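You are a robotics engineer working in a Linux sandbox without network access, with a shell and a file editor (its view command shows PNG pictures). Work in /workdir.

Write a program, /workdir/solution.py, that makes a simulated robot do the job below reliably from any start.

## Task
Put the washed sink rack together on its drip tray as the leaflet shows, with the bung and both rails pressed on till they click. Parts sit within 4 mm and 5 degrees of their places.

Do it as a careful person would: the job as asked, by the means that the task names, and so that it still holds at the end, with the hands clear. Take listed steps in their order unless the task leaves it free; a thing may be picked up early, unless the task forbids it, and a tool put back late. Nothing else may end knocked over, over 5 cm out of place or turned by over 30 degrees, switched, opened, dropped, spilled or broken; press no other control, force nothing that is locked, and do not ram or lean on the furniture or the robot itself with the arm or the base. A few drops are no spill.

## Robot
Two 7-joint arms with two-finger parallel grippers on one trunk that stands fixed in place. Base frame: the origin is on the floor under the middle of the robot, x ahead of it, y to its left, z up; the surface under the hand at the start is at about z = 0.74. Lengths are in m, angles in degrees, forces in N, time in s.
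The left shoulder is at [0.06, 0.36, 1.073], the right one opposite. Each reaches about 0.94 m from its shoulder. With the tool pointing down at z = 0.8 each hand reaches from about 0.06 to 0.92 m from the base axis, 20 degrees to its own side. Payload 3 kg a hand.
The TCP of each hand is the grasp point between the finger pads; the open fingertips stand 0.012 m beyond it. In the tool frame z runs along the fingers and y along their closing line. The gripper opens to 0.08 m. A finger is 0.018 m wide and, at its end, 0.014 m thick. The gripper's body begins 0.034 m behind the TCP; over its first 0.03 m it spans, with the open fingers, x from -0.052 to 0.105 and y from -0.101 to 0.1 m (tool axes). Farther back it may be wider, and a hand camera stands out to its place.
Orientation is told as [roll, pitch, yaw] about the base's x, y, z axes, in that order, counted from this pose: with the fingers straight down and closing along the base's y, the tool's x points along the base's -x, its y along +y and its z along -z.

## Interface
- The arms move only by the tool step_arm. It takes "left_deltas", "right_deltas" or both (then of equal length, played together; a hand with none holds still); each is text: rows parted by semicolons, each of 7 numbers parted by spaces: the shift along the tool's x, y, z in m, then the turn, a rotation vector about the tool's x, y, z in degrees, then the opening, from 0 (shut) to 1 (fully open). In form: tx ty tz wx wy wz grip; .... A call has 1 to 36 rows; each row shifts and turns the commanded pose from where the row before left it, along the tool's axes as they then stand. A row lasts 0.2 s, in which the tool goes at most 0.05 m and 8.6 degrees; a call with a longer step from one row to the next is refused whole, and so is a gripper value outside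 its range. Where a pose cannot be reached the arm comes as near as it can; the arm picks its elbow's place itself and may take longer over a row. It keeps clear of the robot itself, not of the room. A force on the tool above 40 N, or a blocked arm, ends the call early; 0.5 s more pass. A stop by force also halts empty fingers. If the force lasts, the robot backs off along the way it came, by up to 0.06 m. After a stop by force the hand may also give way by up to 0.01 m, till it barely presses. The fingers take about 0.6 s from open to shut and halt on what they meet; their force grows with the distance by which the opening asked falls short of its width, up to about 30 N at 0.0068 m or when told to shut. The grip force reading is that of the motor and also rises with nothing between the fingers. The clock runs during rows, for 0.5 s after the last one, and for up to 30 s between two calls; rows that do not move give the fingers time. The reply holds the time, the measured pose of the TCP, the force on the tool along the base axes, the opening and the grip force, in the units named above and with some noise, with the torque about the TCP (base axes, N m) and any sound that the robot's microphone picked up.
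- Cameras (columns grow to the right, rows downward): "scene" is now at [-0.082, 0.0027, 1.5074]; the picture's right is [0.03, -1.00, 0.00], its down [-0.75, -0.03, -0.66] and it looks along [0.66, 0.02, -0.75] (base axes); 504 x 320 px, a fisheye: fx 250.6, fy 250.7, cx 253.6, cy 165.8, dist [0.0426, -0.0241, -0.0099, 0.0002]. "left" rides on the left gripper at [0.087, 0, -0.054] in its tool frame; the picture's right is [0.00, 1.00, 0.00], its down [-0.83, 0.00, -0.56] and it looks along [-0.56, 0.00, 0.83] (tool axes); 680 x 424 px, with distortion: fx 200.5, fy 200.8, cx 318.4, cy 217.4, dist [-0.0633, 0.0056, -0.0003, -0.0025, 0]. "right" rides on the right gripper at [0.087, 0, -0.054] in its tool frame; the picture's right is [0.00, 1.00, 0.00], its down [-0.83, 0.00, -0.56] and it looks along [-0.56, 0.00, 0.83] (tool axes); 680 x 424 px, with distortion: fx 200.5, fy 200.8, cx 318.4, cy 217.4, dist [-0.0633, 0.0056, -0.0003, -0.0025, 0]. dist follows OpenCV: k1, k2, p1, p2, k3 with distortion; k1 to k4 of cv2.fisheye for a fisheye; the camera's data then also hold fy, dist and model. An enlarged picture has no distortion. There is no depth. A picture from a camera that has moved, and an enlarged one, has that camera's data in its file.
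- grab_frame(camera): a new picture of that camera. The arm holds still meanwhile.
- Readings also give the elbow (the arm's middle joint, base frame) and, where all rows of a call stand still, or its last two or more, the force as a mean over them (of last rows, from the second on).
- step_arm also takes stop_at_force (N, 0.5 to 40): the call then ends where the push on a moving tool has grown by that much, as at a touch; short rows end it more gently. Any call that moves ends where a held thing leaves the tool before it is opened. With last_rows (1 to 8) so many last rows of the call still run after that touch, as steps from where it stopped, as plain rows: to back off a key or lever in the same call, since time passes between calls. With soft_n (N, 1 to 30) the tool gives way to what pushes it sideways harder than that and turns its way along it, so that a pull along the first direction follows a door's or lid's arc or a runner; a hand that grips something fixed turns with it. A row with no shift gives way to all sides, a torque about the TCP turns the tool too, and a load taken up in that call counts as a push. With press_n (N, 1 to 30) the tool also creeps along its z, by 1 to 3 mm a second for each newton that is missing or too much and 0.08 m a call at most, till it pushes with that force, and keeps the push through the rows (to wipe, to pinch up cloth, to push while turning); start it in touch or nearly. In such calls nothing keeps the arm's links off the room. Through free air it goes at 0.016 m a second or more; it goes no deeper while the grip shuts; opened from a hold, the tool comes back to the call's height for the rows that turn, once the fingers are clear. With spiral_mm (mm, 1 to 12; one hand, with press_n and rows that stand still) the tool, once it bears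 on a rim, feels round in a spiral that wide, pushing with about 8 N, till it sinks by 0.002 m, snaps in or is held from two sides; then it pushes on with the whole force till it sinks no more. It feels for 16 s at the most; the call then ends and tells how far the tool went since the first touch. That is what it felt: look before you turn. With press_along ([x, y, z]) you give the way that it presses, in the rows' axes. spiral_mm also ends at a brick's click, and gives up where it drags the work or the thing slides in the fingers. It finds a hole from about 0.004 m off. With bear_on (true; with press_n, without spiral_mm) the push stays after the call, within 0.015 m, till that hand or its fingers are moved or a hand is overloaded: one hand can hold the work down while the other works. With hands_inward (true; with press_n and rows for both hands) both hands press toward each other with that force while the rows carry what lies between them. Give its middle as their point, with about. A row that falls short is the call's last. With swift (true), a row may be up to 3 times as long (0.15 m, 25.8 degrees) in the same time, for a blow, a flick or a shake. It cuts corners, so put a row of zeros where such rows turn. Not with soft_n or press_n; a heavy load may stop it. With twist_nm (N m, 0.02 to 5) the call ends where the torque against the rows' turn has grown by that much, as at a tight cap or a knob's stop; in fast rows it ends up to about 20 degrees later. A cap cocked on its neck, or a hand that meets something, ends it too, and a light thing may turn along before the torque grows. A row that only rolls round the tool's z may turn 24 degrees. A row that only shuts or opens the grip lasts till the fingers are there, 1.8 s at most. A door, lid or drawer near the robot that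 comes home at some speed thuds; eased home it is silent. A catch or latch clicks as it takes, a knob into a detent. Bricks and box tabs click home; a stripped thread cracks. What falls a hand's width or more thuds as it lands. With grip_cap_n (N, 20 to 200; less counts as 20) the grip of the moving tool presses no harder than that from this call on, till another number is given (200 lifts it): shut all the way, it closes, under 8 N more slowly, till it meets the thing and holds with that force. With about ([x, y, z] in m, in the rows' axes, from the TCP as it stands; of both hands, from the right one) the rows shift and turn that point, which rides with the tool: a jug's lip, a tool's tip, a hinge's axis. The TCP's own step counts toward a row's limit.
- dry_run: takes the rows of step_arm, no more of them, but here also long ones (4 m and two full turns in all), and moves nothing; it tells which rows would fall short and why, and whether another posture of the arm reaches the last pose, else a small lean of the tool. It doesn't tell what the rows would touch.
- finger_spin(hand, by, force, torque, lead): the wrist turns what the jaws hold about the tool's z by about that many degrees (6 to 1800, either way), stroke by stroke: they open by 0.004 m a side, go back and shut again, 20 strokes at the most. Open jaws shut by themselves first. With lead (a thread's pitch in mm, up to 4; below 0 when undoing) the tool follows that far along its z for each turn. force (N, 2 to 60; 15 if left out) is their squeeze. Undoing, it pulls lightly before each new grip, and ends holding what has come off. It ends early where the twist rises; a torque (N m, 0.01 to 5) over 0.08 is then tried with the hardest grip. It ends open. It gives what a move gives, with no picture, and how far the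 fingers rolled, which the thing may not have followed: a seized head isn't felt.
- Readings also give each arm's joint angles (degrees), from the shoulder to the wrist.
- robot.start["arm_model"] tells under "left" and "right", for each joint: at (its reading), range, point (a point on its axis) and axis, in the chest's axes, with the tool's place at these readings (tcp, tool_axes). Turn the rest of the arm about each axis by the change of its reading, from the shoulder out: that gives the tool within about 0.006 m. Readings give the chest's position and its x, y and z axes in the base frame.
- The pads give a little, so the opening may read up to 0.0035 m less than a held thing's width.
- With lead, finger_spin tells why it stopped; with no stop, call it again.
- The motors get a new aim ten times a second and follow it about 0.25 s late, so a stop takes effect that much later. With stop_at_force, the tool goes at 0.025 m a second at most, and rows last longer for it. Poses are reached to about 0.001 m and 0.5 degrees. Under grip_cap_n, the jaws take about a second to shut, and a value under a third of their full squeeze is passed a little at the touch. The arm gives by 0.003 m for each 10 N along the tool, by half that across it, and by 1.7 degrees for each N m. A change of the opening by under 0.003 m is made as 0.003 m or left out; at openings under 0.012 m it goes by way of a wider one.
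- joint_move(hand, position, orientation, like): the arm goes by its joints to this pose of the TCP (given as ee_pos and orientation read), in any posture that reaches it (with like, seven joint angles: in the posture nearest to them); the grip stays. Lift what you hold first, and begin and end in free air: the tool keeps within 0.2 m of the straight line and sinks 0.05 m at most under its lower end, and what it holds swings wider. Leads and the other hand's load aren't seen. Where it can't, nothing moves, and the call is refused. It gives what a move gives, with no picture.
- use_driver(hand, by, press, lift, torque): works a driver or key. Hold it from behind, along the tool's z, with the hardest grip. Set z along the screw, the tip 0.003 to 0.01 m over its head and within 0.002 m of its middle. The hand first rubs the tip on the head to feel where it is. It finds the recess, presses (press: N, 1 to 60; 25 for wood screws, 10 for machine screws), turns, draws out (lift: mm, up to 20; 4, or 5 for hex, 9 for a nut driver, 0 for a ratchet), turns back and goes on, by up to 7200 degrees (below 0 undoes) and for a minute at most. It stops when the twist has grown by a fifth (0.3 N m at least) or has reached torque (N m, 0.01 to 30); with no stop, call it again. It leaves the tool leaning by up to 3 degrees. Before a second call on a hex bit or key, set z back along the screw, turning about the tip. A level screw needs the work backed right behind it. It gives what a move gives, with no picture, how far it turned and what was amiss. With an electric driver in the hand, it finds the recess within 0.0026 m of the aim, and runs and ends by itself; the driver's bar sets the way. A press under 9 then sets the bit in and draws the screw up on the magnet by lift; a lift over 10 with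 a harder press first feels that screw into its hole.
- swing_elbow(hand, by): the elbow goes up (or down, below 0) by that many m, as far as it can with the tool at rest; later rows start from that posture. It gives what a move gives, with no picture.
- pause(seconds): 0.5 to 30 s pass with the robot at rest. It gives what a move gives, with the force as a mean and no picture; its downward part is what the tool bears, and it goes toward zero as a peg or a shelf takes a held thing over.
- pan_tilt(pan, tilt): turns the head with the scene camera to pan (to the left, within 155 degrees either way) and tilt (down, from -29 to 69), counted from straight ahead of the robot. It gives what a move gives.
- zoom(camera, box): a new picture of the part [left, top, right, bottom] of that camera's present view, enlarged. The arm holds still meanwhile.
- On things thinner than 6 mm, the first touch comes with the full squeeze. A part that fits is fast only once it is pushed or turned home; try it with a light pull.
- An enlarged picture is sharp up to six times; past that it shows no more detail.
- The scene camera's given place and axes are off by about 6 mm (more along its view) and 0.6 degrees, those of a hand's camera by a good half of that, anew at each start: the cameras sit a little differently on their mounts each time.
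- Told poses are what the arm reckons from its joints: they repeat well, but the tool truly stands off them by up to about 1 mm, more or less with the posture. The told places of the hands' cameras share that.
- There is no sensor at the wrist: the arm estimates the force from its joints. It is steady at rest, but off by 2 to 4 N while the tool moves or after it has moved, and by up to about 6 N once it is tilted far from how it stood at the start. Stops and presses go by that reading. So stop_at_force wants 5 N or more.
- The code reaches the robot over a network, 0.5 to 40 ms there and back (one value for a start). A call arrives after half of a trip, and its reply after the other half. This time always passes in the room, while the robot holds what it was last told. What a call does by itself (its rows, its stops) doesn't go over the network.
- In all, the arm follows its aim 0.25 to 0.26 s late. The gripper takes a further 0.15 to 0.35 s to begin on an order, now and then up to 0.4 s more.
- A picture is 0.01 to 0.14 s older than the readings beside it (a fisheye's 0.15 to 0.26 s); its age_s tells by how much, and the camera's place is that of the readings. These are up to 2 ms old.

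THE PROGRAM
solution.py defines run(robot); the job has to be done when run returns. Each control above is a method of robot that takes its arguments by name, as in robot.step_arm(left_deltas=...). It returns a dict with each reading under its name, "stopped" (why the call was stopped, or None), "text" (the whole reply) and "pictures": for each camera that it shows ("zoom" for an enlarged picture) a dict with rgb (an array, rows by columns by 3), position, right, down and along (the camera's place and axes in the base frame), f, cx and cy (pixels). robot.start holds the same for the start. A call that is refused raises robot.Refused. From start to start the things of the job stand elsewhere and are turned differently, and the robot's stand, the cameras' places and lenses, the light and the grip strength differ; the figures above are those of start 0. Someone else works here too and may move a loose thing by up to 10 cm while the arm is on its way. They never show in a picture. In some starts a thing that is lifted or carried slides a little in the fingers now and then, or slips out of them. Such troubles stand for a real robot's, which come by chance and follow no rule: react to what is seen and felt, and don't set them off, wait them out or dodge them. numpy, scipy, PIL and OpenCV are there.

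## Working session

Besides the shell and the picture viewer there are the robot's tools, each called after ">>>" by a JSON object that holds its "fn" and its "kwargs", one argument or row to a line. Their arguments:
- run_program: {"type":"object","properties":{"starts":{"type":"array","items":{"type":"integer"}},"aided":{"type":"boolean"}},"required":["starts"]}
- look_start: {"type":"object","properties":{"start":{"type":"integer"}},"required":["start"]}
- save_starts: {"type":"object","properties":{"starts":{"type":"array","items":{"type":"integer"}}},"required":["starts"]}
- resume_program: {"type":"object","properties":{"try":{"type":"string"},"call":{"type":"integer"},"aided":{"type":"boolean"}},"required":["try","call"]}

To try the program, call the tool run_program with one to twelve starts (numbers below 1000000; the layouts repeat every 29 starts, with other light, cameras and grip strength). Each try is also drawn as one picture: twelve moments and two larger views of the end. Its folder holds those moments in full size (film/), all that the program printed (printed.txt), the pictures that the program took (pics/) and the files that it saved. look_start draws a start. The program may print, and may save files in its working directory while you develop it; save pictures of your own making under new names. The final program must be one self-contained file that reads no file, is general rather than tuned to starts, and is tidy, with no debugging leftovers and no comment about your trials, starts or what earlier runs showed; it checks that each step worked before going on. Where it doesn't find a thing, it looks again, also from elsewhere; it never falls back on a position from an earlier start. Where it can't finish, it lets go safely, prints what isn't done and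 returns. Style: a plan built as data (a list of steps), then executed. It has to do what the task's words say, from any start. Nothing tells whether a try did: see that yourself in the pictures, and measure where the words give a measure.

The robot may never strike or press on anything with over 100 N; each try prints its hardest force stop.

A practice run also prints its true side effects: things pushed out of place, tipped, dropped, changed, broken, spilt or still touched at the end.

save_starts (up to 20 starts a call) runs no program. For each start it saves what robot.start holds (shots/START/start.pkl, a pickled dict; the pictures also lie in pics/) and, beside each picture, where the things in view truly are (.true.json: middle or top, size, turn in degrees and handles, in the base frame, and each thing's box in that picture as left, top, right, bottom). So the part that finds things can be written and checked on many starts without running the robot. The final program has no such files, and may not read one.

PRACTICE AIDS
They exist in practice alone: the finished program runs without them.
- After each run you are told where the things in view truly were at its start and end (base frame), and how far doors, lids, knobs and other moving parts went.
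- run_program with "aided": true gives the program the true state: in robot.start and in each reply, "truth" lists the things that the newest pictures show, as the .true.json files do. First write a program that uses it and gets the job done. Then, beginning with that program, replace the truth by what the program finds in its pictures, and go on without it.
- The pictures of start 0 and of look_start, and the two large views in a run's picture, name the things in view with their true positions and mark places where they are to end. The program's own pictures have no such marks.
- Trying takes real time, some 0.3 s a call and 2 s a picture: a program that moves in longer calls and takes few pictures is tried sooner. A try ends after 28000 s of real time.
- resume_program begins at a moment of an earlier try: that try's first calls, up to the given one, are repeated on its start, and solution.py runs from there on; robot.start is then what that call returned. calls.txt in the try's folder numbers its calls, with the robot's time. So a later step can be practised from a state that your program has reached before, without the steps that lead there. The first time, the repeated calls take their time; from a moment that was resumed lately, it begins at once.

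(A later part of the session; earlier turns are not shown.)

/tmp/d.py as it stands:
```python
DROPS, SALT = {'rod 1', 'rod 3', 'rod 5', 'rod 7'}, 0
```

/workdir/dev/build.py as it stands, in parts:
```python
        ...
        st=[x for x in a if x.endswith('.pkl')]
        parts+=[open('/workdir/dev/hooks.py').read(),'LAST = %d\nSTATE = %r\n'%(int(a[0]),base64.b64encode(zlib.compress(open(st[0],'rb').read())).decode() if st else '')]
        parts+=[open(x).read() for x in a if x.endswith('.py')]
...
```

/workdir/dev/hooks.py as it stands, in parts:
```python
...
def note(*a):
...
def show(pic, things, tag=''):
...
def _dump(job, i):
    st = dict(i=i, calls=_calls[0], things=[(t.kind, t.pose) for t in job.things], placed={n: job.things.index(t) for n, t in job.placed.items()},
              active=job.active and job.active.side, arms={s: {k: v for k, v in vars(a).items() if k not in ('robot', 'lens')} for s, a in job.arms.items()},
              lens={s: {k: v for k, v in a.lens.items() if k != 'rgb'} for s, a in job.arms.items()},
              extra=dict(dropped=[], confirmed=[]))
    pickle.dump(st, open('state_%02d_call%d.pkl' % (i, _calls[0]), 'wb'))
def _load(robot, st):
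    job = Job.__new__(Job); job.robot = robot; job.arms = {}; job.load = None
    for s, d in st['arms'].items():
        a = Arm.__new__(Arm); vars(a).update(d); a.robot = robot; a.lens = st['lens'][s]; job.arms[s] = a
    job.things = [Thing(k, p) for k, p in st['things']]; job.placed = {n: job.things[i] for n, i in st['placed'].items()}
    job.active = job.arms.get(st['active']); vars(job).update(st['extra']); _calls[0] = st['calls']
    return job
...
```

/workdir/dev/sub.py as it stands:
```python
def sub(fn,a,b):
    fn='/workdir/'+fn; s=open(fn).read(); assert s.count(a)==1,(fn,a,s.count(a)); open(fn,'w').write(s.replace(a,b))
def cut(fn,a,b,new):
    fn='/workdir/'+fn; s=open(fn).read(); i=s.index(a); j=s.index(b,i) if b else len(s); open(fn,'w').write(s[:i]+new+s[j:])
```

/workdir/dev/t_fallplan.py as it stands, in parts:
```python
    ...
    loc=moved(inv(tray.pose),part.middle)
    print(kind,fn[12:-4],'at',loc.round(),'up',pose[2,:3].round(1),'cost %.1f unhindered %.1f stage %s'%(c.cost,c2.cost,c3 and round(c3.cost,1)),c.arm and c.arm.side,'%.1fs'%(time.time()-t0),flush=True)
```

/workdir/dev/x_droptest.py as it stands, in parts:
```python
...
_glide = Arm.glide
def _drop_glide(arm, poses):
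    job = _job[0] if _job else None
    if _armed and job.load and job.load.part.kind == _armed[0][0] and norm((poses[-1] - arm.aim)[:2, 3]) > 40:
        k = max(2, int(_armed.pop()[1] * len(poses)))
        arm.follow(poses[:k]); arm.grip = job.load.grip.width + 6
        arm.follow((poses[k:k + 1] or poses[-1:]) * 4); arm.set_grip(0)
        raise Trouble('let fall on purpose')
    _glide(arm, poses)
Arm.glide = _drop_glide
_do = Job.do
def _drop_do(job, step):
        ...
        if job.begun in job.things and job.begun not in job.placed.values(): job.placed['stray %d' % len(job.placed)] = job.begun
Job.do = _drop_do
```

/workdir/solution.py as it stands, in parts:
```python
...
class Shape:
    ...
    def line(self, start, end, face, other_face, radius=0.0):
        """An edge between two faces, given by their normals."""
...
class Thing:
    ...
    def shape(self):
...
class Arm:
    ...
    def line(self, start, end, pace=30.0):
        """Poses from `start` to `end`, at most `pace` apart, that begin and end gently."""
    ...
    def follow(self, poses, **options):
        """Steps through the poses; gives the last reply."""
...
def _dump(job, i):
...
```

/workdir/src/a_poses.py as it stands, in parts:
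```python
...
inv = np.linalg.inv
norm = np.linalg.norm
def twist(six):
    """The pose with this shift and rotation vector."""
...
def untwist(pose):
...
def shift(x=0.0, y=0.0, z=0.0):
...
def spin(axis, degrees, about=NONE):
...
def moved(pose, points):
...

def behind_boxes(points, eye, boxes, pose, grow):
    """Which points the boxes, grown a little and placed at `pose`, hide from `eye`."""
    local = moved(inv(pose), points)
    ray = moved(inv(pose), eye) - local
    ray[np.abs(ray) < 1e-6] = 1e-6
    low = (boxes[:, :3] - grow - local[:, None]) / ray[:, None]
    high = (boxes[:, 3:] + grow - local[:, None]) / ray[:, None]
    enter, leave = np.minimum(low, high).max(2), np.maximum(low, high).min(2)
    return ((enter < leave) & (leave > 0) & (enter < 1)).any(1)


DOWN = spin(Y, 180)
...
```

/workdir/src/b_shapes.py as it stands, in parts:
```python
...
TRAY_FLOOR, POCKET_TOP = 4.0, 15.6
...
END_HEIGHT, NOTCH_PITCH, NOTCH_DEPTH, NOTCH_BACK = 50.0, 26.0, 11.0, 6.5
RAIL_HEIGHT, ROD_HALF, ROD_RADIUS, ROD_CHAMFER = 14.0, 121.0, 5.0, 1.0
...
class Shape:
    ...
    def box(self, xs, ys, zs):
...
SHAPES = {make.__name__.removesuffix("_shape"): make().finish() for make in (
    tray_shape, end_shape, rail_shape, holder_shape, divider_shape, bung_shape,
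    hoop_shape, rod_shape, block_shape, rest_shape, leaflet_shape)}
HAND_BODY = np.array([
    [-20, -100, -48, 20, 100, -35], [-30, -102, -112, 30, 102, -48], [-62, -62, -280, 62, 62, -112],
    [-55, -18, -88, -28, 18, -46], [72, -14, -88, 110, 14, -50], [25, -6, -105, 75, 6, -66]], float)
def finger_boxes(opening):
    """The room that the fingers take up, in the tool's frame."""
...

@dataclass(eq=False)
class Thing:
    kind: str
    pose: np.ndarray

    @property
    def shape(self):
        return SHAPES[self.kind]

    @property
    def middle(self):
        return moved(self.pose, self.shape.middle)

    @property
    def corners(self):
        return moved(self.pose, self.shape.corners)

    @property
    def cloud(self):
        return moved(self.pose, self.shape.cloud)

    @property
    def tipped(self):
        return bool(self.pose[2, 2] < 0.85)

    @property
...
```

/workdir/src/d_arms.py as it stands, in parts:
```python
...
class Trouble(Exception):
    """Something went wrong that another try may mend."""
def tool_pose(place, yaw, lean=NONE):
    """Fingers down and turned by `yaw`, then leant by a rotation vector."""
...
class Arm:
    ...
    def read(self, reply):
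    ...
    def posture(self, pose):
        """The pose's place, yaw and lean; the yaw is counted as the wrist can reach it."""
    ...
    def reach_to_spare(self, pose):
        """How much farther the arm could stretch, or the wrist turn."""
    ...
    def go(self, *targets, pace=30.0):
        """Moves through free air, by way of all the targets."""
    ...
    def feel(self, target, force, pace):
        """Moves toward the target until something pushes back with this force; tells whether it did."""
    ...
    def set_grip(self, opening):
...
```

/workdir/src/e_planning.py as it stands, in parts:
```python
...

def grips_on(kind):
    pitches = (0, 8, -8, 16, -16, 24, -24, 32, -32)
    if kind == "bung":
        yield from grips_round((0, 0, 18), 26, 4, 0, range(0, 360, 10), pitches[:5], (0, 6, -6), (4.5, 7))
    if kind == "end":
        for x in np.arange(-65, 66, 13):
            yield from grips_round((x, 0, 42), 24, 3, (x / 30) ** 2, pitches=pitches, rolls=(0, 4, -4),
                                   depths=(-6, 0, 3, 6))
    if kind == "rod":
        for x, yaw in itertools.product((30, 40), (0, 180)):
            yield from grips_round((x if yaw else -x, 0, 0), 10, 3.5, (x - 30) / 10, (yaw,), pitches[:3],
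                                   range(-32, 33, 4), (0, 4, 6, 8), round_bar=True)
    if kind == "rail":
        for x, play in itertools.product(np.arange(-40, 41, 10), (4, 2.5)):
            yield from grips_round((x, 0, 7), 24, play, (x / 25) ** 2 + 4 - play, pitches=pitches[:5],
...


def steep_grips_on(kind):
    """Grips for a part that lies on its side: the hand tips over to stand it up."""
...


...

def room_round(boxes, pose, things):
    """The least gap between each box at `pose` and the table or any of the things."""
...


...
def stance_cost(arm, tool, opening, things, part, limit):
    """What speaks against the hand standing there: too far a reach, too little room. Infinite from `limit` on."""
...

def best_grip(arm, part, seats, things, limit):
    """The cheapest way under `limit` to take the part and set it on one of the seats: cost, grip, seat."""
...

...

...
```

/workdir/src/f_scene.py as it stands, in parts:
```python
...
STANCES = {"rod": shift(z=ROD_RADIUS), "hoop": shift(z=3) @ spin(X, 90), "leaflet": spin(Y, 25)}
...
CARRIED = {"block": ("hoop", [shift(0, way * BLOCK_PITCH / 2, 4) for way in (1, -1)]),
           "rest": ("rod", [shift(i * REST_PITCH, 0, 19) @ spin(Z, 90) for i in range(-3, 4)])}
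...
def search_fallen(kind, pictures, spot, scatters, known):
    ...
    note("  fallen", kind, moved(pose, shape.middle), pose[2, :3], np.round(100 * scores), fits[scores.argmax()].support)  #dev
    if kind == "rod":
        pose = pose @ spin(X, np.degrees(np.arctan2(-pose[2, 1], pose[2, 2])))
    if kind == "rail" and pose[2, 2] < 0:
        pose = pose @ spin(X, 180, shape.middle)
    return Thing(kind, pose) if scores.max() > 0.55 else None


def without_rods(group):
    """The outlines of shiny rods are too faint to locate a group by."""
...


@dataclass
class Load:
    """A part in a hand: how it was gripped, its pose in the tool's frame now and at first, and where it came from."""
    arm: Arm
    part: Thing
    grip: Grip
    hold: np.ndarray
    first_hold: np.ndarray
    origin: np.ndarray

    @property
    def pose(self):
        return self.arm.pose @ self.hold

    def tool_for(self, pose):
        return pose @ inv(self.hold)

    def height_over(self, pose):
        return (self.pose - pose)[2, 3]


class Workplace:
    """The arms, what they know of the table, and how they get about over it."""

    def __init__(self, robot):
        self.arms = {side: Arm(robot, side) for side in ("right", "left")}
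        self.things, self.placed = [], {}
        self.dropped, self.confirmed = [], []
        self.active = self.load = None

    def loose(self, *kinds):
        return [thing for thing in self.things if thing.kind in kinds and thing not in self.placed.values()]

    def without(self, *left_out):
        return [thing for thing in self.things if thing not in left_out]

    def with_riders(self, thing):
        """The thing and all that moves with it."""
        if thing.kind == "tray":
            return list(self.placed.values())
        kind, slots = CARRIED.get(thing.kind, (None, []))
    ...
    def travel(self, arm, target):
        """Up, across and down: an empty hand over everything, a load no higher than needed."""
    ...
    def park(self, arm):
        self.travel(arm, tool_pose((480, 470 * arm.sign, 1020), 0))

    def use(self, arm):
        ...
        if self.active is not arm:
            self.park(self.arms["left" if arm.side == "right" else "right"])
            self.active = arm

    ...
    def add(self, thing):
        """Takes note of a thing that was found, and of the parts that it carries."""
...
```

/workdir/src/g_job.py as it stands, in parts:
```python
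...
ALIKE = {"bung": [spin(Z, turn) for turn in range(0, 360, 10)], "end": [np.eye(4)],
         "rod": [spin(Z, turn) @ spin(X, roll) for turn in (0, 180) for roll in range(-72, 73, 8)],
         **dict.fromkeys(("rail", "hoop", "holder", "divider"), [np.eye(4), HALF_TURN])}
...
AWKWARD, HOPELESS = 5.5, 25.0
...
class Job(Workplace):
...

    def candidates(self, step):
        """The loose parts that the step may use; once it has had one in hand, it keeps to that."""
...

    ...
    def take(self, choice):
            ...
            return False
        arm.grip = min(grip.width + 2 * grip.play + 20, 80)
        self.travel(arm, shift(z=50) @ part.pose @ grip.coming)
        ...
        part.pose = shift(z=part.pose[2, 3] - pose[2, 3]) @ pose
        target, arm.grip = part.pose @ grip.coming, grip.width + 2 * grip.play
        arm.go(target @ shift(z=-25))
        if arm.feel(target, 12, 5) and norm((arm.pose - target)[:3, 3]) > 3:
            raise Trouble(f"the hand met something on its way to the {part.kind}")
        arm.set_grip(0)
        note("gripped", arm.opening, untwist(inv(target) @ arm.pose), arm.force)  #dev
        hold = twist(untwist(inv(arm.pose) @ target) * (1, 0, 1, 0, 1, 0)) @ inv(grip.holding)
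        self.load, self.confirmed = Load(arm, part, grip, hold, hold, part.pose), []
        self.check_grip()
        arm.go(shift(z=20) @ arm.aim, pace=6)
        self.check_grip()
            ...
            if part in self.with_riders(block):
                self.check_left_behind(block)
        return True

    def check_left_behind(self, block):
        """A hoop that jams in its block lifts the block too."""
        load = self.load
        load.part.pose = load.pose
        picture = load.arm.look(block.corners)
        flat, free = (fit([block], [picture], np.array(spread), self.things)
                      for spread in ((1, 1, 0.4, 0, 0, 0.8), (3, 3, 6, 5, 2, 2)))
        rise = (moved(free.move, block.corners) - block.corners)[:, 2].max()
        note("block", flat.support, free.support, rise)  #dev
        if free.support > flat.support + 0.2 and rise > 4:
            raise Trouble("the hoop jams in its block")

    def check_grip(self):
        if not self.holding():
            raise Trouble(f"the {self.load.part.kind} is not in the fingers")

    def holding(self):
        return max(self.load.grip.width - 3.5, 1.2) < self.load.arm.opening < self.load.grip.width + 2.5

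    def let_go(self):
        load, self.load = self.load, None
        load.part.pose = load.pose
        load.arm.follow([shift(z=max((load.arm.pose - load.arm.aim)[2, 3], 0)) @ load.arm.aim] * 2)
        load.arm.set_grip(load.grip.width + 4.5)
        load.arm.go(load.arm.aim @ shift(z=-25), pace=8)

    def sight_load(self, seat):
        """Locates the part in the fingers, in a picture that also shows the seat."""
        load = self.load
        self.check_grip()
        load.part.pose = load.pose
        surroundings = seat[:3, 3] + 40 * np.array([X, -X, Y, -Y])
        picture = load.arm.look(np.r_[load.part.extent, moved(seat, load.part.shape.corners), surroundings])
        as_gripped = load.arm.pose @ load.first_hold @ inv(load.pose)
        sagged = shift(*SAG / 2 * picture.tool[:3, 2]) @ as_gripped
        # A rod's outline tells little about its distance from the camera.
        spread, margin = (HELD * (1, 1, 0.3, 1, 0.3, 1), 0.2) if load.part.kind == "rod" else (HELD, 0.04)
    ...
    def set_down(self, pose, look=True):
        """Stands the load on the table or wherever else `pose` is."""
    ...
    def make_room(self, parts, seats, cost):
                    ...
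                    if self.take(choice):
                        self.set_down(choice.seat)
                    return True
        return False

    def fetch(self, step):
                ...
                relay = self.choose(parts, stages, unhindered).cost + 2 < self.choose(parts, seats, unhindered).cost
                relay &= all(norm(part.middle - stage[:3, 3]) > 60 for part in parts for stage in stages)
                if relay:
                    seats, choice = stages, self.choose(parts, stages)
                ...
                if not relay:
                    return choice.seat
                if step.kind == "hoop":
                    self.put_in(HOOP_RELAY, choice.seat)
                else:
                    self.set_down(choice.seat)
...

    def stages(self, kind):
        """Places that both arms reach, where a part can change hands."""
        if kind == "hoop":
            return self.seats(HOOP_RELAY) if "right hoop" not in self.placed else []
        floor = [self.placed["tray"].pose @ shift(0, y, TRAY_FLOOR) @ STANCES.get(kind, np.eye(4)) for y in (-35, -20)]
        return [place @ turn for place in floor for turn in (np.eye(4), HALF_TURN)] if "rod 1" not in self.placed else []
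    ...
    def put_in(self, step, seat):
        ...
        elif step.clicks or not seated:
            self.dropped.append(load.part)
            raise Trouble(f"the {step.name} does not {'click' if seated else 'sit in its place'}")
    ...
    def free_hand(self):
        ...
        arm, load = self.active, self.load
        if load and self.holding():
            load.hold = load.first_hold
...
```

```bash
cd /workdir; cat > /tmp/e.py <<'E'
exec(open('/workdir/dev/sub.py').read())
sub('src/a_poses.py','''def behind_boxes(''','''def box_pair_gaps(boxes, others, pose):
    """How far each of the other boxes, placed at `pose`, stands off the faces of each box."""
    middles = moved(pose, (others[:, :3] + others[:, 3:]) / 2)
    halves = (others[:, 3:] - others[:, :3]) / 2 @ np.abs(pose[:3, :3]).T
    return (np.maximum(boxes[:, None, :3] - middles, middles - boxes[:, None, 3:]) - halves).max(2)


def behind_boxes(''')
cut('src/e_planning.py','@dataclass\nclass Grip','def grips_on','''@dataclass(eq=False)
class Grip:
    """The tool's pose on a part: as it comes, and as it stands once the pads have lined the part up."""
    coming: np.ndarray
    holding: np.ndarray
    width: float
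    play: float
    cost: float

    @property
    def opening(self):
        return self.width + 2 * self.play


def grips_round(spot, width, play, cost, yaws=(0, 180), pitches=(0,), rolls=(0,), depths=(0,), sides=(np.eye(4),),
                round_bar=False):
    """Grips from these sides of a part, with `spot` between the pads, `depth` nearer to the fingertips than the TCP."""
    for side, yaw, pitch, roll, depth in itertools.product(sides, yaws, pitches, rolls, depths):
        upright = shift(*spot) @ side @ spin(Z, yaw) @ spin(Y, pitch)
        coming, holding = (upright @ spin(X, angle) @ DOWN @ shift(z=-depth) for angle in (roll, roll * round_bar))
        effort = abs(pitch) / 15 + abs(roll) / (30 if round_bar else 4) + (depth - depths[0]) / 8
        yield Grip(coming, holding, width, play, cost + effort)


''')
sub('src/e_planning.py','''        for x, yaw in itertools.product((30, 40), (0, 180)):
''','''        for x, yaw in itertools.product((30, 40, 60, 80), (0, 180)):
''')
cut('src/e_planning.py','def steep_grips_on','def room_round','''def side_grips_on(kind):
    """Grips for a part that has tipped over; they leave room for the other hand to take it in the usual way."""
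    pitches, long_sides, short_sides = (0, 15, -15, 30, -30), *([spin(axis, 90), spin(axis, -90)] for axis in (X, Y))
    if kind == "bung":
        all_round = [spin(Z, turn) @ spin(Y, 90) for turn in range(0, 360, 15)]
        yield from grips_round((0, 0, -1), 17.7, 4, 0, pitches=pitches[:3], depths=(3, 6), sides=all_round)
        yield from grips_round((0, 0, 14), 26, 3, 0.5, pitches=pitches, depths=(3, 6), sides=all_round)
        yield from grips_round((0, 0, 4), 17.7, 4, 0, range(0, 360, 15), pitches[:3], depths=(7.5, 9), sides=[DOWN])
    if kind in ("end", "rail"):
        height = {"end": END_HEIGHT, "rail": RAIL_HEIGHT}[kind]
        for x in (52, -52, 65, -65, 39, -39):
            yield from grips_round((x, 0, height / 2), height, 3, 0, pitches=pitches, depths=(3, 7), sides=long_sides)
    if kind == "hoop":
        for x, z in itertools.product((39, -39), (10, 25, 40)):
            yield from grips_round((x, 0, z), 6, 3, 0, (90, 270), pitches[:3], depths=(5, 8, 9), sides=long_sides)
    if kind == "holder":
        for way, z in itertools.product((0, 1), (25, 45)):
            yield from grips_round((0, 14 - 28 * way, z), 70, 4, 0, (90, 270), pitches, sides=[long_sides[1 - way]])
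            yield from grips_round((22 - 44 * way, 0, z), 50, 5, 0, pitches=pitches, sides=[short_sides[way]])
    if kind == "divider":
        for way, z in itertools.product((0, 1), (20, 45)):
            yield from grips_round((0, 17 - 34 * way, z), 3, 5, 0, (90, 270), pitches, sides=[long_sides[1 - way]])
            yield from grips_round((26 - 52 * way, 0, z), 3, 5, 0, pitches=pitches, sides=[short_sides[way]])


GRIPS, SIDE_GRIPS = ({kind: sorted(grips(kind), key=lambda grip: grip.cost) for kind in SHAPES}
                     for grips in (grips_on, side_grips_on))

# Where a part goes from hand to hand.
MEETING_POINT = (600, 0, 980)


''')
cut('src/e_planning.py','def best_grip(',None,'''def taking_cost(arm, part, things, grip, limit):
    return stance_cost(arm, part.pose @ grip.coming, grip.opening, things, part, limit)


def meeting(giver, first, taker, second):
    """The part's pose in the air at which it best goes from the first grip to the second, and the reach to spare."""
    across = Rotation.align_vectors([giver.sign * Y], [(second.coming - first.holding)[:3, 2]])[0]
    level, offers = twist([0, 0, 0, *across.as_rotvec(degrees=True)]), [(-np.inf, None)]
    for yaw, turn in itertools.product((0, 25, -25), range(0, 360, 15)):
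        pose = shift(*MEETING_POINT) @ spin(Z, yaw) @ spin(Y, turn) @ level
        tools = {giver: pose @ first.holding, taker: pose @ second.coming}
        if all(tool[2, 2] < 0.05 and tool[0, 2] > -0.1 for tool in tools.values()):
            offers.append((min(arm.reach_to_spare(tool) for arm, tool in tools.items()) - abs(yaw), pose))
    return max(offers, key=lambda offer: offer[0])[::-1]


def meeting_cost(giver, first, taker, second, limit):
    """What speaks against a part going from the first grip to the second in the air."""
    giving, taking = (np.r_[HAND_BODY, finger_boxes(opening)] for opening in (first.width + 4, second.opening))
    between = inv(first.holding) @ second.coming
    gaps = np.maximum(box_pair_gaps(giving, taking, between), box_pair_gaps(taking, giving, inv(between)).T)
    gaps[len(HAND_BODY):, len(HAND_BODY):] += 6
    cost = 8 * np.exp((8 - gaps.min()) / 4)
    return cost + 4 * np.exp(-meeting(giver, first, taker, second)[1] / 20) if cost < min(limit, 8) else np.inf


def best_grip(arm, kind, seats, things, limit, taking):
    """The cheapest way under `limit` to take a part, at the cost that `taking` tells, to a seat: cost, grip, seat."""
    best, tried = (limit, None, None), {}

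    def best_seat(grip):
        """Grips that hold the part alike are judged once."""
        key = grip.holding.tobytes()
        if key not in tried:
            tried[key] = best[0] - grip.cost, None
            for seat in sorted(seats, key=lambda seat: (seat @ grip.holding)[2, 2]):
                tool = seat @ grip.holding
                cost = np.degrees(np.arccos(np.clip(-tool[2, 2], -1, 1))) / 40
                if cost < tried[key][0]:
                    cost += stance_cost(arm, tool, grip.width + 3, things, Thing(kind, seat), tried[key][0] - cost)
                    tried[key] = min(tried[key], (cost, seat), key=lambda entry: entry[0])
        return tried[key]

    for grip in GRIPS[kind]:
        allowed = best[0] - grip.cost - tried.get(grip.holding.tobytes(), (0,))[0]
        if allowed > 0.02:
            cost = taking(grip, allowed)
            if cost < allowed:
                setting, seat = best_seat(grip)
                if seat is not None and grip.cost + cost + setting < best[0]:
                    best = grip.cost + cost + setting, grip, seat
    return best
''')
cut('src/g_job.py','@dataclass\nclass Choice','    def candidates','''@dataclass
class Choice:
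    """A way to take a part to a seat, and what speaks against it; with `then`, the other hand takes over in the air."""
    cost: float
    grip: Grip
    seat: np.ndarray
    arm: Arm
    part: Thing
    then: "Choice" = None


class Job(Workplace):
    """Takes the parts and puts them in."""

    begun = None

    def seats(self, step):
        return [self.placed[step.base].pose @ step.place @ turn for turn in ALIKE[step.kind]]

    def choose(self, parts, seats, things=None):
        best = Choice(HOPELESS, None, None, None, parts[0])
        for part in parts:
            others = [thing for thing in things or self.things if thing is not part]
            for arm in sorted(self.arms.values(), key=lambda arm: norm(arm.shoulder - part.middle)):
                taking = functools.partial(taking_cost, arm, part, others)
                cost, grip, seat = best_grip(arm, part.kind, seats, others, best.cost, taking)
                best = Choice(cost, grip, seat, arm, part) if grip else best
                if part.tipped:
                    best = self.choose_handover(arm, part, seats, others, best)
        return best

    def choose_handover(self, giver, part, seats, others, best):
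        """A better way, if there is one, in which this arm picks up a tipped part and hands it to the other."""
        taker = self.other(giver)
        costs = {grip: grip.cost + taking_cost(giver, part, others, grip, best.cost) for grip in SIDE_GRIPS[part.kind]}
        for first in sorted(costs, key=costs.get)[:12]:
            taking = functools.partial(meeting_cost, giver, first, taker)
            cost, grip, seat = best_grip(taker, part.kind, seats, others, best.cost - costs[first], taking)
            if grip:
                best = Choice(costs[first] + cost, first, seat, giver, part, Choice(cost, grip, seat, taker, part))
        return best

''')
sub('src/g_job.py','arm.grip = min(grip.width + 2 * grip.play + 20, 80)','arm.grip = min(grip.opening + 20, 80)')
sub('src/g_job.py','''        target, arm.grip = part.pose @ grip.coming, grip.width + 2 * grip.play
        arm.go(target @ shift(z=-25))
        if arm.feel(target, 12, 5) and norm((arm.pose - target)[:3, 3]) > 3:
            raise Trouble(f"the hand met something on its way to the {part.kind}")
        arm.set_grip(0)
        note("gripped", arm.opening, untwist(inv(target) @ arm.pose), arm.force)  #dev
        hold = twist(untwist(inv(arm.pose) @ target) * (1, 0, 1, 0, 1, 0)) @ inv(grip.holding)
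        self.load, self.confirmed = Load(arm, part, grip, hold, hold, part.pose), []
        self.check_grip()
''','''        self.load, self.confirmed = self.grasp(choice), []
        self.check_grip()
''')
sub('src/g_job.py','''                self.check_left_behind(block)
        return True
''','''                self.check_left_behind(block)
        if choice.then:
            self.hand_over(choice.then)
        return True

    @staticmethod
    def grasp(choice):
        arm, part, grip = choice.arm, choice.part, choice.grip
        target, arm.grip = part.pose @ grip.coming, grip.opening
        arm.go(target @ shift(z=-25))
        if arm.feel(target, 12, 5) and norm((arm.pose - target)[:3, 3]) > 3:
            raise Trouble(f"the hand met something on its way to the {part.kind}")
        arm.set_grip(0)
        note("gripped", arm.opening, untwist(inv(target) @ arm.pose), arm.force)  #dev
        hold = twist(untwist(inv(arm.pose) @ target) * (1, 0, 1, 0, 1, 0)) @ inv(grip.holding)
        return Load(arm, part, grip, hold, hold, part.pose)

    def hand_over(self, choice):
        """The other hand takes the load in the air; whichever hand is then empty withdraws."""
        load, taker = self.load, choice.arm
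        pose, _ = meeting(load.arm, load.grip, taker, choice.grip)
        note("meeting", load.arm.posture(pose @ load.grip.holding), taker.posture(pose @ choice.grip.coming))  #dev
        self.travel(load.arm, pose @ load.grip.holding)
        show(self.sight_load(pose), self.things)  #dev
        self.sight_load(pose)  #final
        try:
            taker.go(load.pose @ choice.grip.coming @ shift(z=-90))
            taken = self.grasp(choice)
            if not taken.firm:
                raise Trouble(f"the {load.part.kind} does not change hands")
            self.let_go()
            taken.origin, self.load, self.active = choice.seat, taken, taker
        finally:
            empty = self.other(self.active)
            empty.set_grip(empty.opening + 4)
            empty.go(empty.aim @ shift(z=-70), pace=15)
            empty.go(parking(empty))
        self.check_grip()
''')
sub('src/g_job.py','''        if not self.holding():
            raise Trouble(f"the {self.load.part.kind} is not in the fingers")

    def holding(self):
        return max(self.load.grip.width - 3.5, 1.2) < self.load.arm.opening < self.load.grip.width + 2.5
''','''        if not self.load.firm:
            raise Trouble(f"the {self.load.part.kind} is not in the fingers")
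''')
sub('src/g_job.py','if load and self.holding():','if load and load.firm:')
sub('src/f_scene.py','''    def tool_for(self, pose):''','''    @property
    def firm(self):
        return max(self.grip.width - 3.5, 1.2) < self.arm.opening < self.grip.width + 2.5

    def tool_for(self, pose):''')
sub('src/f_scene.py','''        self.travel(arm, tool_pose((480, 470 * arm.sign, 1020), 0))
''','''        self.travel(arm, parking(arm))

    def other(self, arm):
        return self.arms["left" if arm.side == "right" else "right"]
''')
sub('src/f_scene.py','''self.park(self.arms["left" if arm.side == "right" else "right"])''','self.park(self.other(arm))')
sub('src/f_scene.py','''def without_rods(group):''','''def parking(arm):
    return tool_pose((480, 470 * arm.sign, 1020), 0)


def without_rods(group):''')
sub('src/g_job.py','''        floor = [self.placed["tray"]''','''        if kind == "rod":
            slots = [rest.pose @ slot for rest in self.loose("rest") for slot in CARRIED["rest"][1]]
            taken = [rod.middle for rod in self.loose("rod") if rod not in self.dropped]
            slots.sort(key=lambda slot: -min([norm(slot[:3, 3] - middle) for middle in taken], default=-slot[0, 3]))
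            return [slot @ turn for slot in slots[:1] for turn in ALIKE[kind]]
        floor = [self.placed["tray"]''')
sub('src/g_job.py','''shift(0, y, TRAY_FLOOR) @ STANCES.get(kind, np.eye(4)) for''','''shift(0, y, TRAY_FLOOR) for''')
sub('src/g_job.py','''        """Places that both arms reach, where a part can change hands."""''','''        """Places where a part can wait for a better grip, or for the other hand."""''')
sub('src/g_job.py','''                relay &= all(norm(part.middle - stage[:3, 3]) > 60 for part in parts for stage in stages)
''','''                relay &= all(part in self.dropped or norm(part.middle - stage[:3, 3]) > 60
                             for part in parts for stage in stages)
''')
sub('src/g_job.py','''                    return choice.seat
                if step.kind == "hoop":
''','''                    return choice.seat
                self.load.origin = choice.seat
                if step.kind == "hoop":
''')
sub('src/g_job.py','''                    self.set_down(choice.seat)
        raise''','''                    self.set_down(choice.seat)
                self.dropped.discard(choice.part)
        raise''')
sub('src/f_scene.py','self.dropped, self.confirmed = [], []','self.dropped, self.confirmed = set(), []')
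s=open('src/g_job.py').read().replace('self.dropped.append(','self.dropped.add('); open('src/g_job.py','w').write(s)
sub('dev/hooks.py','extra=dict(dropped=[], confirmed=[]))','dropped=[job.things.index(t) for t in job.dropped if t in job.things], begun=job.things.index(job.begun) if job.begun in job.things else None)')
sub('dev/hooks.py',"vars(job).update(st['extra']);","job.confirmed = []; job.dropped = {job.things[i] for i in st.get('dropped', [])}; job.begun = None if st.get('begun') is None else job.things[st['begun']];")
sub('dev/t_fallplan.py',"c.arm and c.arm.side,","c.arm and c.arm.side,c.then and (c.grip.width,c.grip.holding[:3,3].round(),round(c.then.cost,1),round(meeting(c.arm,c.grip,c.then.arm,c.then.grip)[1])),")
sub('dev/t_fallplan.py',"    i=int(","    job.dropped.add(part); i=int(")
E
python3 /tmp/e.py; (OMP_NUM_THREADS=1 python3 dev/t_fallplan.py 028 > /tmp/o1 & OMP_NUM_THREADS=1 python3 dev/t_fallplan.py 029 > /tmp/o2; wait); cat /tmp/o1 /tmp/o2 | sort | cut -c1-170
```

```text
/tmp/fallen_028_start8_00.pkl other kind
bung 028_start0_00 at [ -56. -138.   29.] up [ 0.3 -0.7  0.7] cost 25.0 unhindered 5.8 stage 10.6 None None 13.8s
bung 028_start10_00 at [ -63. -201.   13.] up [ 0.1  1.  -0. ] cost 25.0 unhindered 3.9 stage 3.9 None None 15.8s
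bung 028_start1_00 at [  -6. -340.   13.] up [-0. -0. -1.] cost 2.2 unhindered 2.1 stage 1.9 right (17.7, array([ 0.,  0., -4.]), np.float64(2.1), 103) 6.1s
bung 028_start7_00 at [-106. -328.   13.] up [ 0.9  0.5 -0. ] cost 25.0 unhindered 3.7 stage 3.6 None None 6.8s
bung 029_start11_00 at [ -88. -116.   18.] up [-0.9 -0.3 -0. ] cost 18.2 unhindered 18.2 stage 18.2 left (26, array([-5., -3., 12.]), np.float64(5.3), 105) 10.9s
bung 029_start14_00 at [-205. -214.   12.] up [0.1 0.  1. ] cost 0.2 unhindered 0.2 stage 0.1 right None 3.9s
bung 029_start16_00 at [ -60. -149.   28.] up [-0.1 -0.   1. ] cost 0.2 unhindered 0.2 stage 0.1 right None 6.8s
bung 029_start18_00 at [ -25. -137.   17.] up [ 0.  0. -1.] cost 2.1 unhindered 2.1 stage 1.9 right (17.7, array([ 0., -0., -4.]), np.float64(2.1), 103) 10.2s
bung 029_start3_00 at [-166. -223.   13.] up [ 0.1 -0.   1. ] cost 0.2 unhindered 0.2 stage 0.1 right None 4.2s
bung 029_start9_00 at [-101. -217.   13.] up [-0.1 -0.   1. ] cost 0.2 unhindered 0.2 stage 0.1 right None 4.2s
divider 028_start10_15 at [ -19. -161.   35.] up [-0.5  0.9 -0. ] cost 3.0 unhindered 3.0 stage 0.1 right (3, array([ 0., 17., 20.]), np.float64(3.0), 116) 17.2s
end 028_start10_02 at [  16. -277.   30.] up [-0. -0.  1.] cost 10.1 unhindered 10.1 stage 2.2 left None 3.9s
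end 028_start8_01 at [  -1. -101.   28.] up [-0.  1. -0.] cost 4.4 unhindered 4.4 stage 2.3 right (50.0, array([-65.,   7.,  25.]), np.float64(3.8), 112) 38.6s
end 028_start8_02 at [   9. -191.   30.] up [-0. -0.  1.] cost 3.1 unhindered 3.1 stage 2.1 left None 4.0s
holder 028_start1_14 at [ -57. -285.   44.] up [-0. -0.  1.] cost 1.4 unhindered 1.4 stage None right None 0.2s
hoop 028_start4_12 at [  -7. -143.   24.] up [ 0.  -0.9 -0.5] cost 2.2 unhindered 2.2 stage 2.6 right (6, array([-39.,  -9.,   8.]), np.float64(0.0), 107) 3.5s
hoop 028_start4_13 at [  13. -141.   14.] up [-0.  -1.   0.2] cost 25.0 unhindered 25.0 stage 25.0 None None 3.4s
hoop 028_start7_12 at [   5. -131.   13.] up [ 0.1 -1.   0. ] cost 2.4 unhindered 2.4 stage 2.8 right (6, array([39., -8., 23.]), np.float64(0.3), 107) 4.0s
hoop 028_start7_13 at [   5. -131.   13.] up [ 0.1 -1.   0. ] cost 2.5 unhindered 2.5 stage 2.5 right (6, array([39., -5., 24.]), np.float64(0.8), 107) 4.0s
hoop 029_start11_13 at [  10. -139.   20.] up [-0. -1.  0.] cost 4.2 unhindered 4.2 stage 4.2 left (6, array([39., -9., 25.]), np.float64(1.5), 102) 6.5s
hoop 029_start14_13 at [21.  2.  7.] up [-0. -1.  0.] cost 5.5 unhindered 5.5 stage 5.5 left (6, array([39., -9., 10.]), np.float64(1.3), 109) 3.9s
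hoop 029_start16_13 at [  43. -145.   18.] up [0.1 1.  0.1] cost 19.5 unhindered 19.5 stage 19.5 right (6, array([-39.,   9.,  40.]), np.float64(4.4), 24) 3.4s
hoop 029_start3_13 at [ 213. -292.    2.] up [0. 1. 0.] cost 25.0 unhindered 25.0 stage 25.0 None None 0.5s
rail 028_start10_11 at [-84. -45.  22.] up [-0.1  0.   1. ] cost 4.5 unhindered 4.5 stage 7.8 left None 23.9s
rail 028_start1_10 at [-219.  -82.    7.] up [0. 0. 1.] cost 0.6 unhindered 0.6 stage None left None 0.1s
rail 028_start1_11 at [-158.   75.   12.] up [-0.  1.  0.] cost 25.0 unhindered 25.0 stage None None None 4.7s
rod 028_start0_03 at [53. 93. 42.] up [ 0.3 -0.   1. ] cost 1.4 unhindered 1.4 stage 1.2 left None 0.5s
rod 028_start0_05 at [-90. 296.  24.] up [-0. -0.  1.] cost 3.2 unhindered 3.2 stage 2.3 left None 4.2s
rod 028_start1_04 at [-25. 343.  20.] up [-0.  0.  1.] cost 2.9 unhindered 2.9 stage 2.0 left None 6.5s
rod 028_start1_06 at [ 27. 257.  35.] up [-0.2 -0.   1. ] cost 2.3 unhindered 2.3 stage 0.7 left None 3.7s
rod 028_start1_08 at [  3. 124.  48.] up [0.3 0.  0.9] cost 4.9 unhindered 4.8 stage 4.2 left None 6.8s
rod 029_start11_05 at [18. 63. 39.] up [0.3 0.  1. ] cost 0.1 unhindered 0.1 stage 0.2 left None 0.0s
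rod 029_start14_05 at [ 6. 95. 42.] up [ 0.3 -0.   1. ] cost 1.9 unhindered 1.9 stage 1.9 left None 1.2s
rod 029_start16_05 at [-86. 293.  24.] up [-0. -0.  1.] cost 2.6 unhindered 2.6 stage 2.7 left None 3.7s
rod 029_start18_05 at [-139.  366.   20.] up [0. 0. 1.] cost 1.3 unhindered 1.3 stage 1.5 left None 0.9s
rod 029_start3_05 at [-87. 325.  19.] up [0. 0. 1.] cost 2.1 unhindered 2.1 stage 2.1 left None 2.5s
rod 029_start9_05 at [-64. 311.  21.] up [-0.1  0.   1. ] cost 4.5 unhindered 4.5 stage 4.6 left None 6.8s
```

```bash
cd /workdir; cat > /tmp/e.py <<'E'
exec(open('/workdir/dev/sub.py').read())
sub('src/g_job.py','''            self.let_go()
            taken.origin,''','''            taken.origin,''')
sub('src/g_job.py','empty.set_grip(empty.opening + 4)','empty.set_grip(empty.opening + 5)')
sub('src/e_planning.py','''height, 3, 0, pitches=pitches, depths=(3, 7), sides=long_sides)''','''height, 3, 0, pitches=pitches, rolls=(0, 6, -6),
                                   depths=(3, 9, 15), sides=long_sides)''')
sub('dev/x_droptest.py','''        arm.follow(poses[:k]); arm.grip''','''        arm.follow(poses[:k])
        if job.load.part.kind in TILT:
            part = job.load.pose; up = shift(z=TILT[job.load.part.kind][1]); sgn = 1 if k % 2 else -1
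            tilted = up @ part @ spin(X, sgn * TILT[job.load.part.kind][0], job.load.part.shape.middle) @ inv(job.load.hold)
            _glide(arm, arm.line(arm.aim, up @ arm.aim) + arm.line(up @ arm.aim, tilted)); poses, k = [arm.aim], 0
        arm.grip''')
sub('dev/x_droptest.py','''Job.do = _drop_do''','''Job.do = _drop_do
_free = Job.free_hand
def _free_dump(job):
    _free(job); _dump(job, len([n for n in job.placed if n != 'tray']))
Job.free_hand = _free_dump
TILT = {}''')
E
python3 /tmp/e.py; echo "DROPS, SALT, TILT = {'bung', 'right end', 'left end'}, 0, {'end': (30, 10)}" > /tmp/d.py; python3 dev/build.py 3 dev/x_droptest.py /tmp/d.py; python3 -m py_compile solution.py
```

```text
(no output)
```

>>> {"fn": "run_program", "kwargs": {
  "starts": [1,7,10,18],
  "aided": true
}}

```text
start 1: the program ran to its end; ended at 274 s after 108 calls; force stops 0; side effects: none; picture: runs/032_start1/film.png
truly, at the start (base frame, m): rack end middle [0.819, -0.124, 0.77], turned -83.0 degrees; rack end middle [0.777, -0.189, 0.77], turned 94.0 degrees; rack rod middle [0.715, 0.458, 0.759], turned -176.0 degrees; rack rod middle [0.746, 0.46, 0.759], turned -176.0 degrees; rack rod middle [0.778, 0.463, 0.759], turned -176.0 degrees; rack rod middle [0.81, 0.465, 0.759], turned -176.0 degrees; rack rod middle [0.842, 0.467, 0.759], turned -176.0 degrees; rack rod middle [0.874, 0.47, 0.759], turned -176.0 degrees; rack rod middle [0.906, 0.472, 0.759], turned -176.0 degrees; plate hoop middle [0.841, -0.303, 0.778], turned -87.0 degrees; plate hoop middle [0.843, -0.343, 0.778], turned -87.0 degrees; chopstick holder middle [0.593, -0.251, 0.785], turned -113.0 degrees; cross divider middle [0.585, -0.34, 0.792], turned -66.0 degrees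; drain bung middle [0.711, -0.242, 0.752], turned -98.0 degrees; clamp rail middle [0.613, 0.265, 0.747], turned 0.0 degrees; clamp rail middle [0.557, 0.019, 0.747], turned -10.0 degrees
truly, at the end (base frame, m): rack end middle [0.775, -0.005, 0.768], turned -89.0 degrees; rack end middle [0.777, -0.189, 0.77], turned 94.0 degrees; rack rod middle [0.715, 0.458, 0.759], turned -176.0 degrees; rack rod middle [0.746, 0.46, 0.759], turned -176.0 degrees; rack rod middle [0.778, 0.463, 0.759], turned -176.0 degrees; rack rod middle [0.81, 0.465, 0.759], turned -176.0 degrees; rack rod middle [0.842, 0.467, 0.759], turned -176.0 degrees; rack rod middle [0.874, 0.47, 0.759], turned -176.0 degrees; rack rod middle [0.906, 0.472, 0.759], turned -176.0 degrees; plate hoop middle [0.841, -0.303, 0.778], turned -87.0 degrees; plate hoop middle [0.843, -0.343, 0.778], turned -87.0 degrees; chopstick holder middle [0.593, -0.251, 0.785], turned -113.0 degrees; cross divider middle [0.585, -0.34, 0.792], turned -66.0 degrees; drain bung middle [0.715, -0.037, 0.76], turned 172.0 degrees; clamp rail middle [0.613, 0.265, 0.747], turned 0.0 degrees; clamp rail middle [0.557, 0.019, 0.747], turned -10.0 degrees
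35 bung: let fall on purpose
95 right end: let fall on purpose
99 right end: the right arm does not get where it should
102 right end: the right arm does not get where it should
105 right end: the right arm does not get where it should
108 right end: the right arm does not get where it should
108 Traceback (most recent call last):
  File "solution.py", line 1998, in run
    _dump(job, i); note('==', PLAN[i].name); job.do(PLAN[i])
                                             ~~~~~~^^^^^^^^^
  File "solution.py", line 2029, in _drop_do
    try: _do(job, step)
         ~~~^^^^^^^^^^^
  File "solution.py", line 1918, in do
    raise Trouble(f"the {step.name} failed {TRIES} times")
<run_path>.Trouble: the right end failed 5 times

108 real 292 placed 1

start 7: the program ran to its end; ended at 487 s after 188 calls; force stops 0; side effects: none; picture: runs/032_start7/film.png
truly, at the start (base frame, m): rack end middle [0.751, -0.122, 0.77], turned -95.0 degrees; rack end middle [0.793, -0.185, 0.77], turned 96.0 degrees; rack rod middle [0.693, 0.48, 0.759], turned 179.0 degrees; rack rod middle [0.725, 0.479, 0.759], turned 179.0 degrees; rack rod middle [0.757, 0.479, 0.759], turned 179.0 degrees; rack rod middle [0.789, 0.478, 0.759], turned 179.0 degrees; rack rod middle [0.821, 0.477, 0.759], turned 179.0 degrees; rack rod middle [0.853, 0.477, 0.759], turned 179.0 degrees; rack rod middle [0.885, 0.476, 0.759], turned 179.0 degrees; plate hoop middle [0.86, -0.298, 0.778], turned -103.0 degrees; plate hoop middle [0.851, -0.337, 0.778], turned -103.0 degrees; chopstick holder middle [0.729, -0.259, 0.785], turned -87.0 degrees; cross divider middle [0.608, -0.303, 0.792], turned -108.0 degrees; drain bung middle [0.647, -0.229, 0.752], turned -69.0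 degrees; clamp rail middle [0.587, 0.231, 0.747], turned 16.0 degrees; clamp rail middle [0.581, -0.019, 0.747], turned -15.0 degrees
truly, at the end (base frame, m): rack end middle [0.775, 0.022, 0.774], turned -90.0 degrees; rack end middle [0.774, 0.062, 0.774], turned -90.0 degrees; rack rod middle [0.693, 0.48, 0.759], turned 179.0 degrees; rack rod middle [0.725, 0.479, 0.759], turned 179.0 degrees; rack rod middle [0.757, 0.479, 0.759], turned 179.0 degrees; rack rod middle [0.789, 0.478, 0.759], turned 179.0 degrees; rack rod middle [0.821, 0.477, 0.759], turned 179.0 degrees; rack rod middle [0.853, 0.477, 0.759], turned 179.0 degrees; rack rod middle [0.885, 0.476, 0.759], turned 179.0 degrees; plate hoop middle [0.86, -0.298, 0.778], turned -103.0 degrees; plate hoop middle [0.851, -0.337, 0.778], turned -103.0 degrees; chopstick holder middle [0.729, -0.259, 0.785], turned -87.0 degrees; cross divider middle [0.608, -0.303, 0.792], turned -108.0 degrees; drain bung middle [0.715, -0.036, 0.759], turned -123.0 degrees; clamp rail middle [0.587, 0.231, 0.747], turned 16.0 degrees; clamp rail middle [0.581, -0.019, 0.747], turned -15.0 degrees
35 bung: let fall on purpose
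95 right end: let fall on purpose
175 left end: let fall on purpose
179 left end: the right arm does not get where it should
182 left end: the right arm does not get where it should
185 left end: the right arm does not get where it should
188 left end: the right arm does not get where it should
188 Traceback (most recent call last):
  File "solution.py", line 1998, in run
    _dump(job, i); note('==', PLAN[i].name); job.do(PLAN[i])
                                             ~~~~~~^^^^^^^^^
  File "solution.py", line 2029, in _drop_do
    try: _do(job, step)
         ~~~^^^^^^^^^^^
  File "solution.py", line 1918, in do
    raise Trouble(f"the {step.name} failed {TRIES} times")
<run_path>.Trouble: the left end failed 5 times

188 real 509 placed 2

start 10: the program ran to its end; ended at 518 s after 212 calls; force stops 0; side effects: none; picture: runs/032_start10/film.png
truly, at the start (base frame, m): rack end middle [0.823, -0.115, 0.77], turned -83.0 degrees; rack end middle [0.796, -0.186, 0.77], turned 96.0 degrees; rack rod middle [0.646, 0.486, 0.759], turned 162.0 degrees; rack rod middle [0.676, 0.477, 0.759], turned 162.0 degrees; rack rod middle [0.707, 0.467, 0.759], turned 162.0 degrees; rack rod middle [0.737, 0.457, 0.759], turned 162.0 degrees; rack rod middle [0.768, 0.448, 0.759], turned 162.0 degrees; rack rod middle [0.798, 0.438, 0.759], turned 162.0 degrees; rack rod middle [0.829, 0.428, 0.759], turned 162.0 degrees; plate hoop middle [0.919, -0.274, 0.778], turned -80.0 degrees; plate hoop middle [0.926, -0.313, 0.778], turned -80.0 degrees; chopstick holder middle [0.622, -0.239, 0.785], turned -73.0 degrees; cross divider middle [0.731, -0.344, 0.792], turned -111.0 degrees; drain bung middle [0.603, -0.152, 0.752], turned -111.0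 degrees; clamp rail middle [0.563, 0.145, 0.747], turned -2.0 degrees; clamp rail middle [0.615, -0.016, 0.747], turned 5.0 degrees
truly, at the end (base frame, m): rack end middle [0.776, 0.022, 0.774], turned -90.0 degrees; rack end middle [0.778, 0.252, 0.774], turned 90.0 degrees; rack rod middle [0.646, 0.486, 0.759], turned 162.0 degrees; rack rod middle [0.676, 0.477, 0.759], turned 162.0 degrees; rack rod middle [0.707, 0.467, 0.759], turned 162.0 degrees; rack rod middle [0.737, 0.457, 0.759], turned 162.0 degrees; rack rod middle [0.768, 0.448, 0.759], turned 162.0 degrees; rack rod middle [0.798, 0.438, 0.759], turned 162.0 degrees; rack rod middle [0.829, 0.428, 0.759], turned 162.0 degrees; plate hoop middle [0.919, -0.274, 0.778], turned -80.0 degrees; plate hoop middle [0.926, -0.313, 0.778], turned -80.0 degrees; chopstick holder middle [0.65, -0.491, 0.785], turned -73.0 degrees; cross divider middle [0.731, -0.344, 0.792], turned -111.0 degrees; drain bung middle [0.716, -0.035, 0.76], turned -90.0 degrees; clamp rail middle [0.563, 0.145, 0.747], turned -2.0 degrees; clamp rail middle [0.615, -0.016, 0.747], turned 5.0 degrees
35 bung: let fall on purpose
116 right end: let fall on purpose
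164 left end: let fall on purpose
212 real 519 placed 3

start 18: the program ran to its end; ended at 311 s after 123 calls; force stops 0; side effects: none; picture: runs/032_start18/film.png
truly, at the start (base frame, m): rack end middle [0.747, -0.12, 0.77], turned -84.0 degrees; rack end middle [0.757, -0.191, 0.77], turned 93.0 degrees; rack rod middle [0.641, 0.493, 0.759], turned 162.0 degrees; rack rod middle [0.671, 0.483, 0.759], turned 162.0 degrees; rack rod middle [0.701, 0.473, 0.759], turned 162.0 degrees; rack rod middle [0.732, 0.463, 0.759], turned 162.0 degrees; rack rod middle [0.762, 0.453, 0.759], turned 162.0 degrees; rack rod middle [0.792, 0.443, 0.759], turned 162.0 degrees; rack rod middle [0.823, 0.433, 0.759], turned 162.0 degrees; plate hoop middle [0.895, -0.269, 0.778], turned -84.0 degrees; plate hoop middle [0.9, -0.309, 0.778], turned -84.0 degrees; chopstick holder middle [0.771, -0.258, 0.785], turned -77.0 degrees; cross divider middle [0.638, -0.323, 0.792], turned -86.0 degrees; drain bung middle [0.574, -0.184, 0.752], turned -85.0 degrees; clamp rail middle [0.567, 0.219, 0.747], turned -9.0 degrees; clamp rail middle [0.587, -0.045, 0.747], turned -14.0 degrees
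truly, at the end (base frame, m): rack end middle [0.766, -0.005, 0.786], turned -81.0 degrees; rack end middle [0.757, -0.191, 0.77], turned 93.0 degrees; rack rod middle [0.641, 0.493, 0.759], turned 162.0 degrees; rack rod middle [0.671, 0.483, 0.759], turned 162.0 degrees; rack rod middle [0.701, 0.473, 0.759], turned 162.0 degrees; rack rod middle [0.732, 0.463, 0.759], turned 162.0 degrees; rack rod middle [0.762, 0.453, 0.759], turned 162.0 degrees; rack rod middle [0.792, 0.443, 0.759], turned 162.0 degrees; rack rod middle [0.823, 0.433, 0.759], turned 162.0 degrees; plate hoop middle [0.895, -0.269, 0.778], turned -84.0 degrees; plate hoop middle [0.9, -0.309, 0.778], turned -84.0 degrees; chopstick holder middle [0.771, -0.258, 0.785], turned -77.0 degrees; cross divider middle [0.638, -0.323, 0.792], turned -86.0 degrees; drain bung middle [0.715, -0.038, 0.759], turned -77.0 degrees; clamp rail middle [0.567, 0.219, 0.747], turned -9.0 degrees; clamp rail middle [0.74, -0.489, 0.747], turned -13.0 degrees
35 bung: let fall on purpose
110 right end: let fall on purpose
114 right end: the right arm does not get where it should
117 right end: the right arm does not get where it should
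120 right end: the right arm does not get where it should
123 right end: the right arm does not get where it should
123 Traceback (most recent call last):
  File "solution.py", line 1998, in run
    _dump(job, i); note('==', PLAN[i].name); job.do(PLAN[i])
                                             ~~~~~~^^^^^^^^^
  File "solution.py", line 2029, in _drop_do
    try: _do(job, step)
         ~~~^^^^^^^^^^^
  File "solution.py", line 1918, in do
    raise Trouble(f"the {step.name} failed {TRIES} times")
<run_path>.Trouble: the right end failed 5 times

123 real 319 placed 1
```

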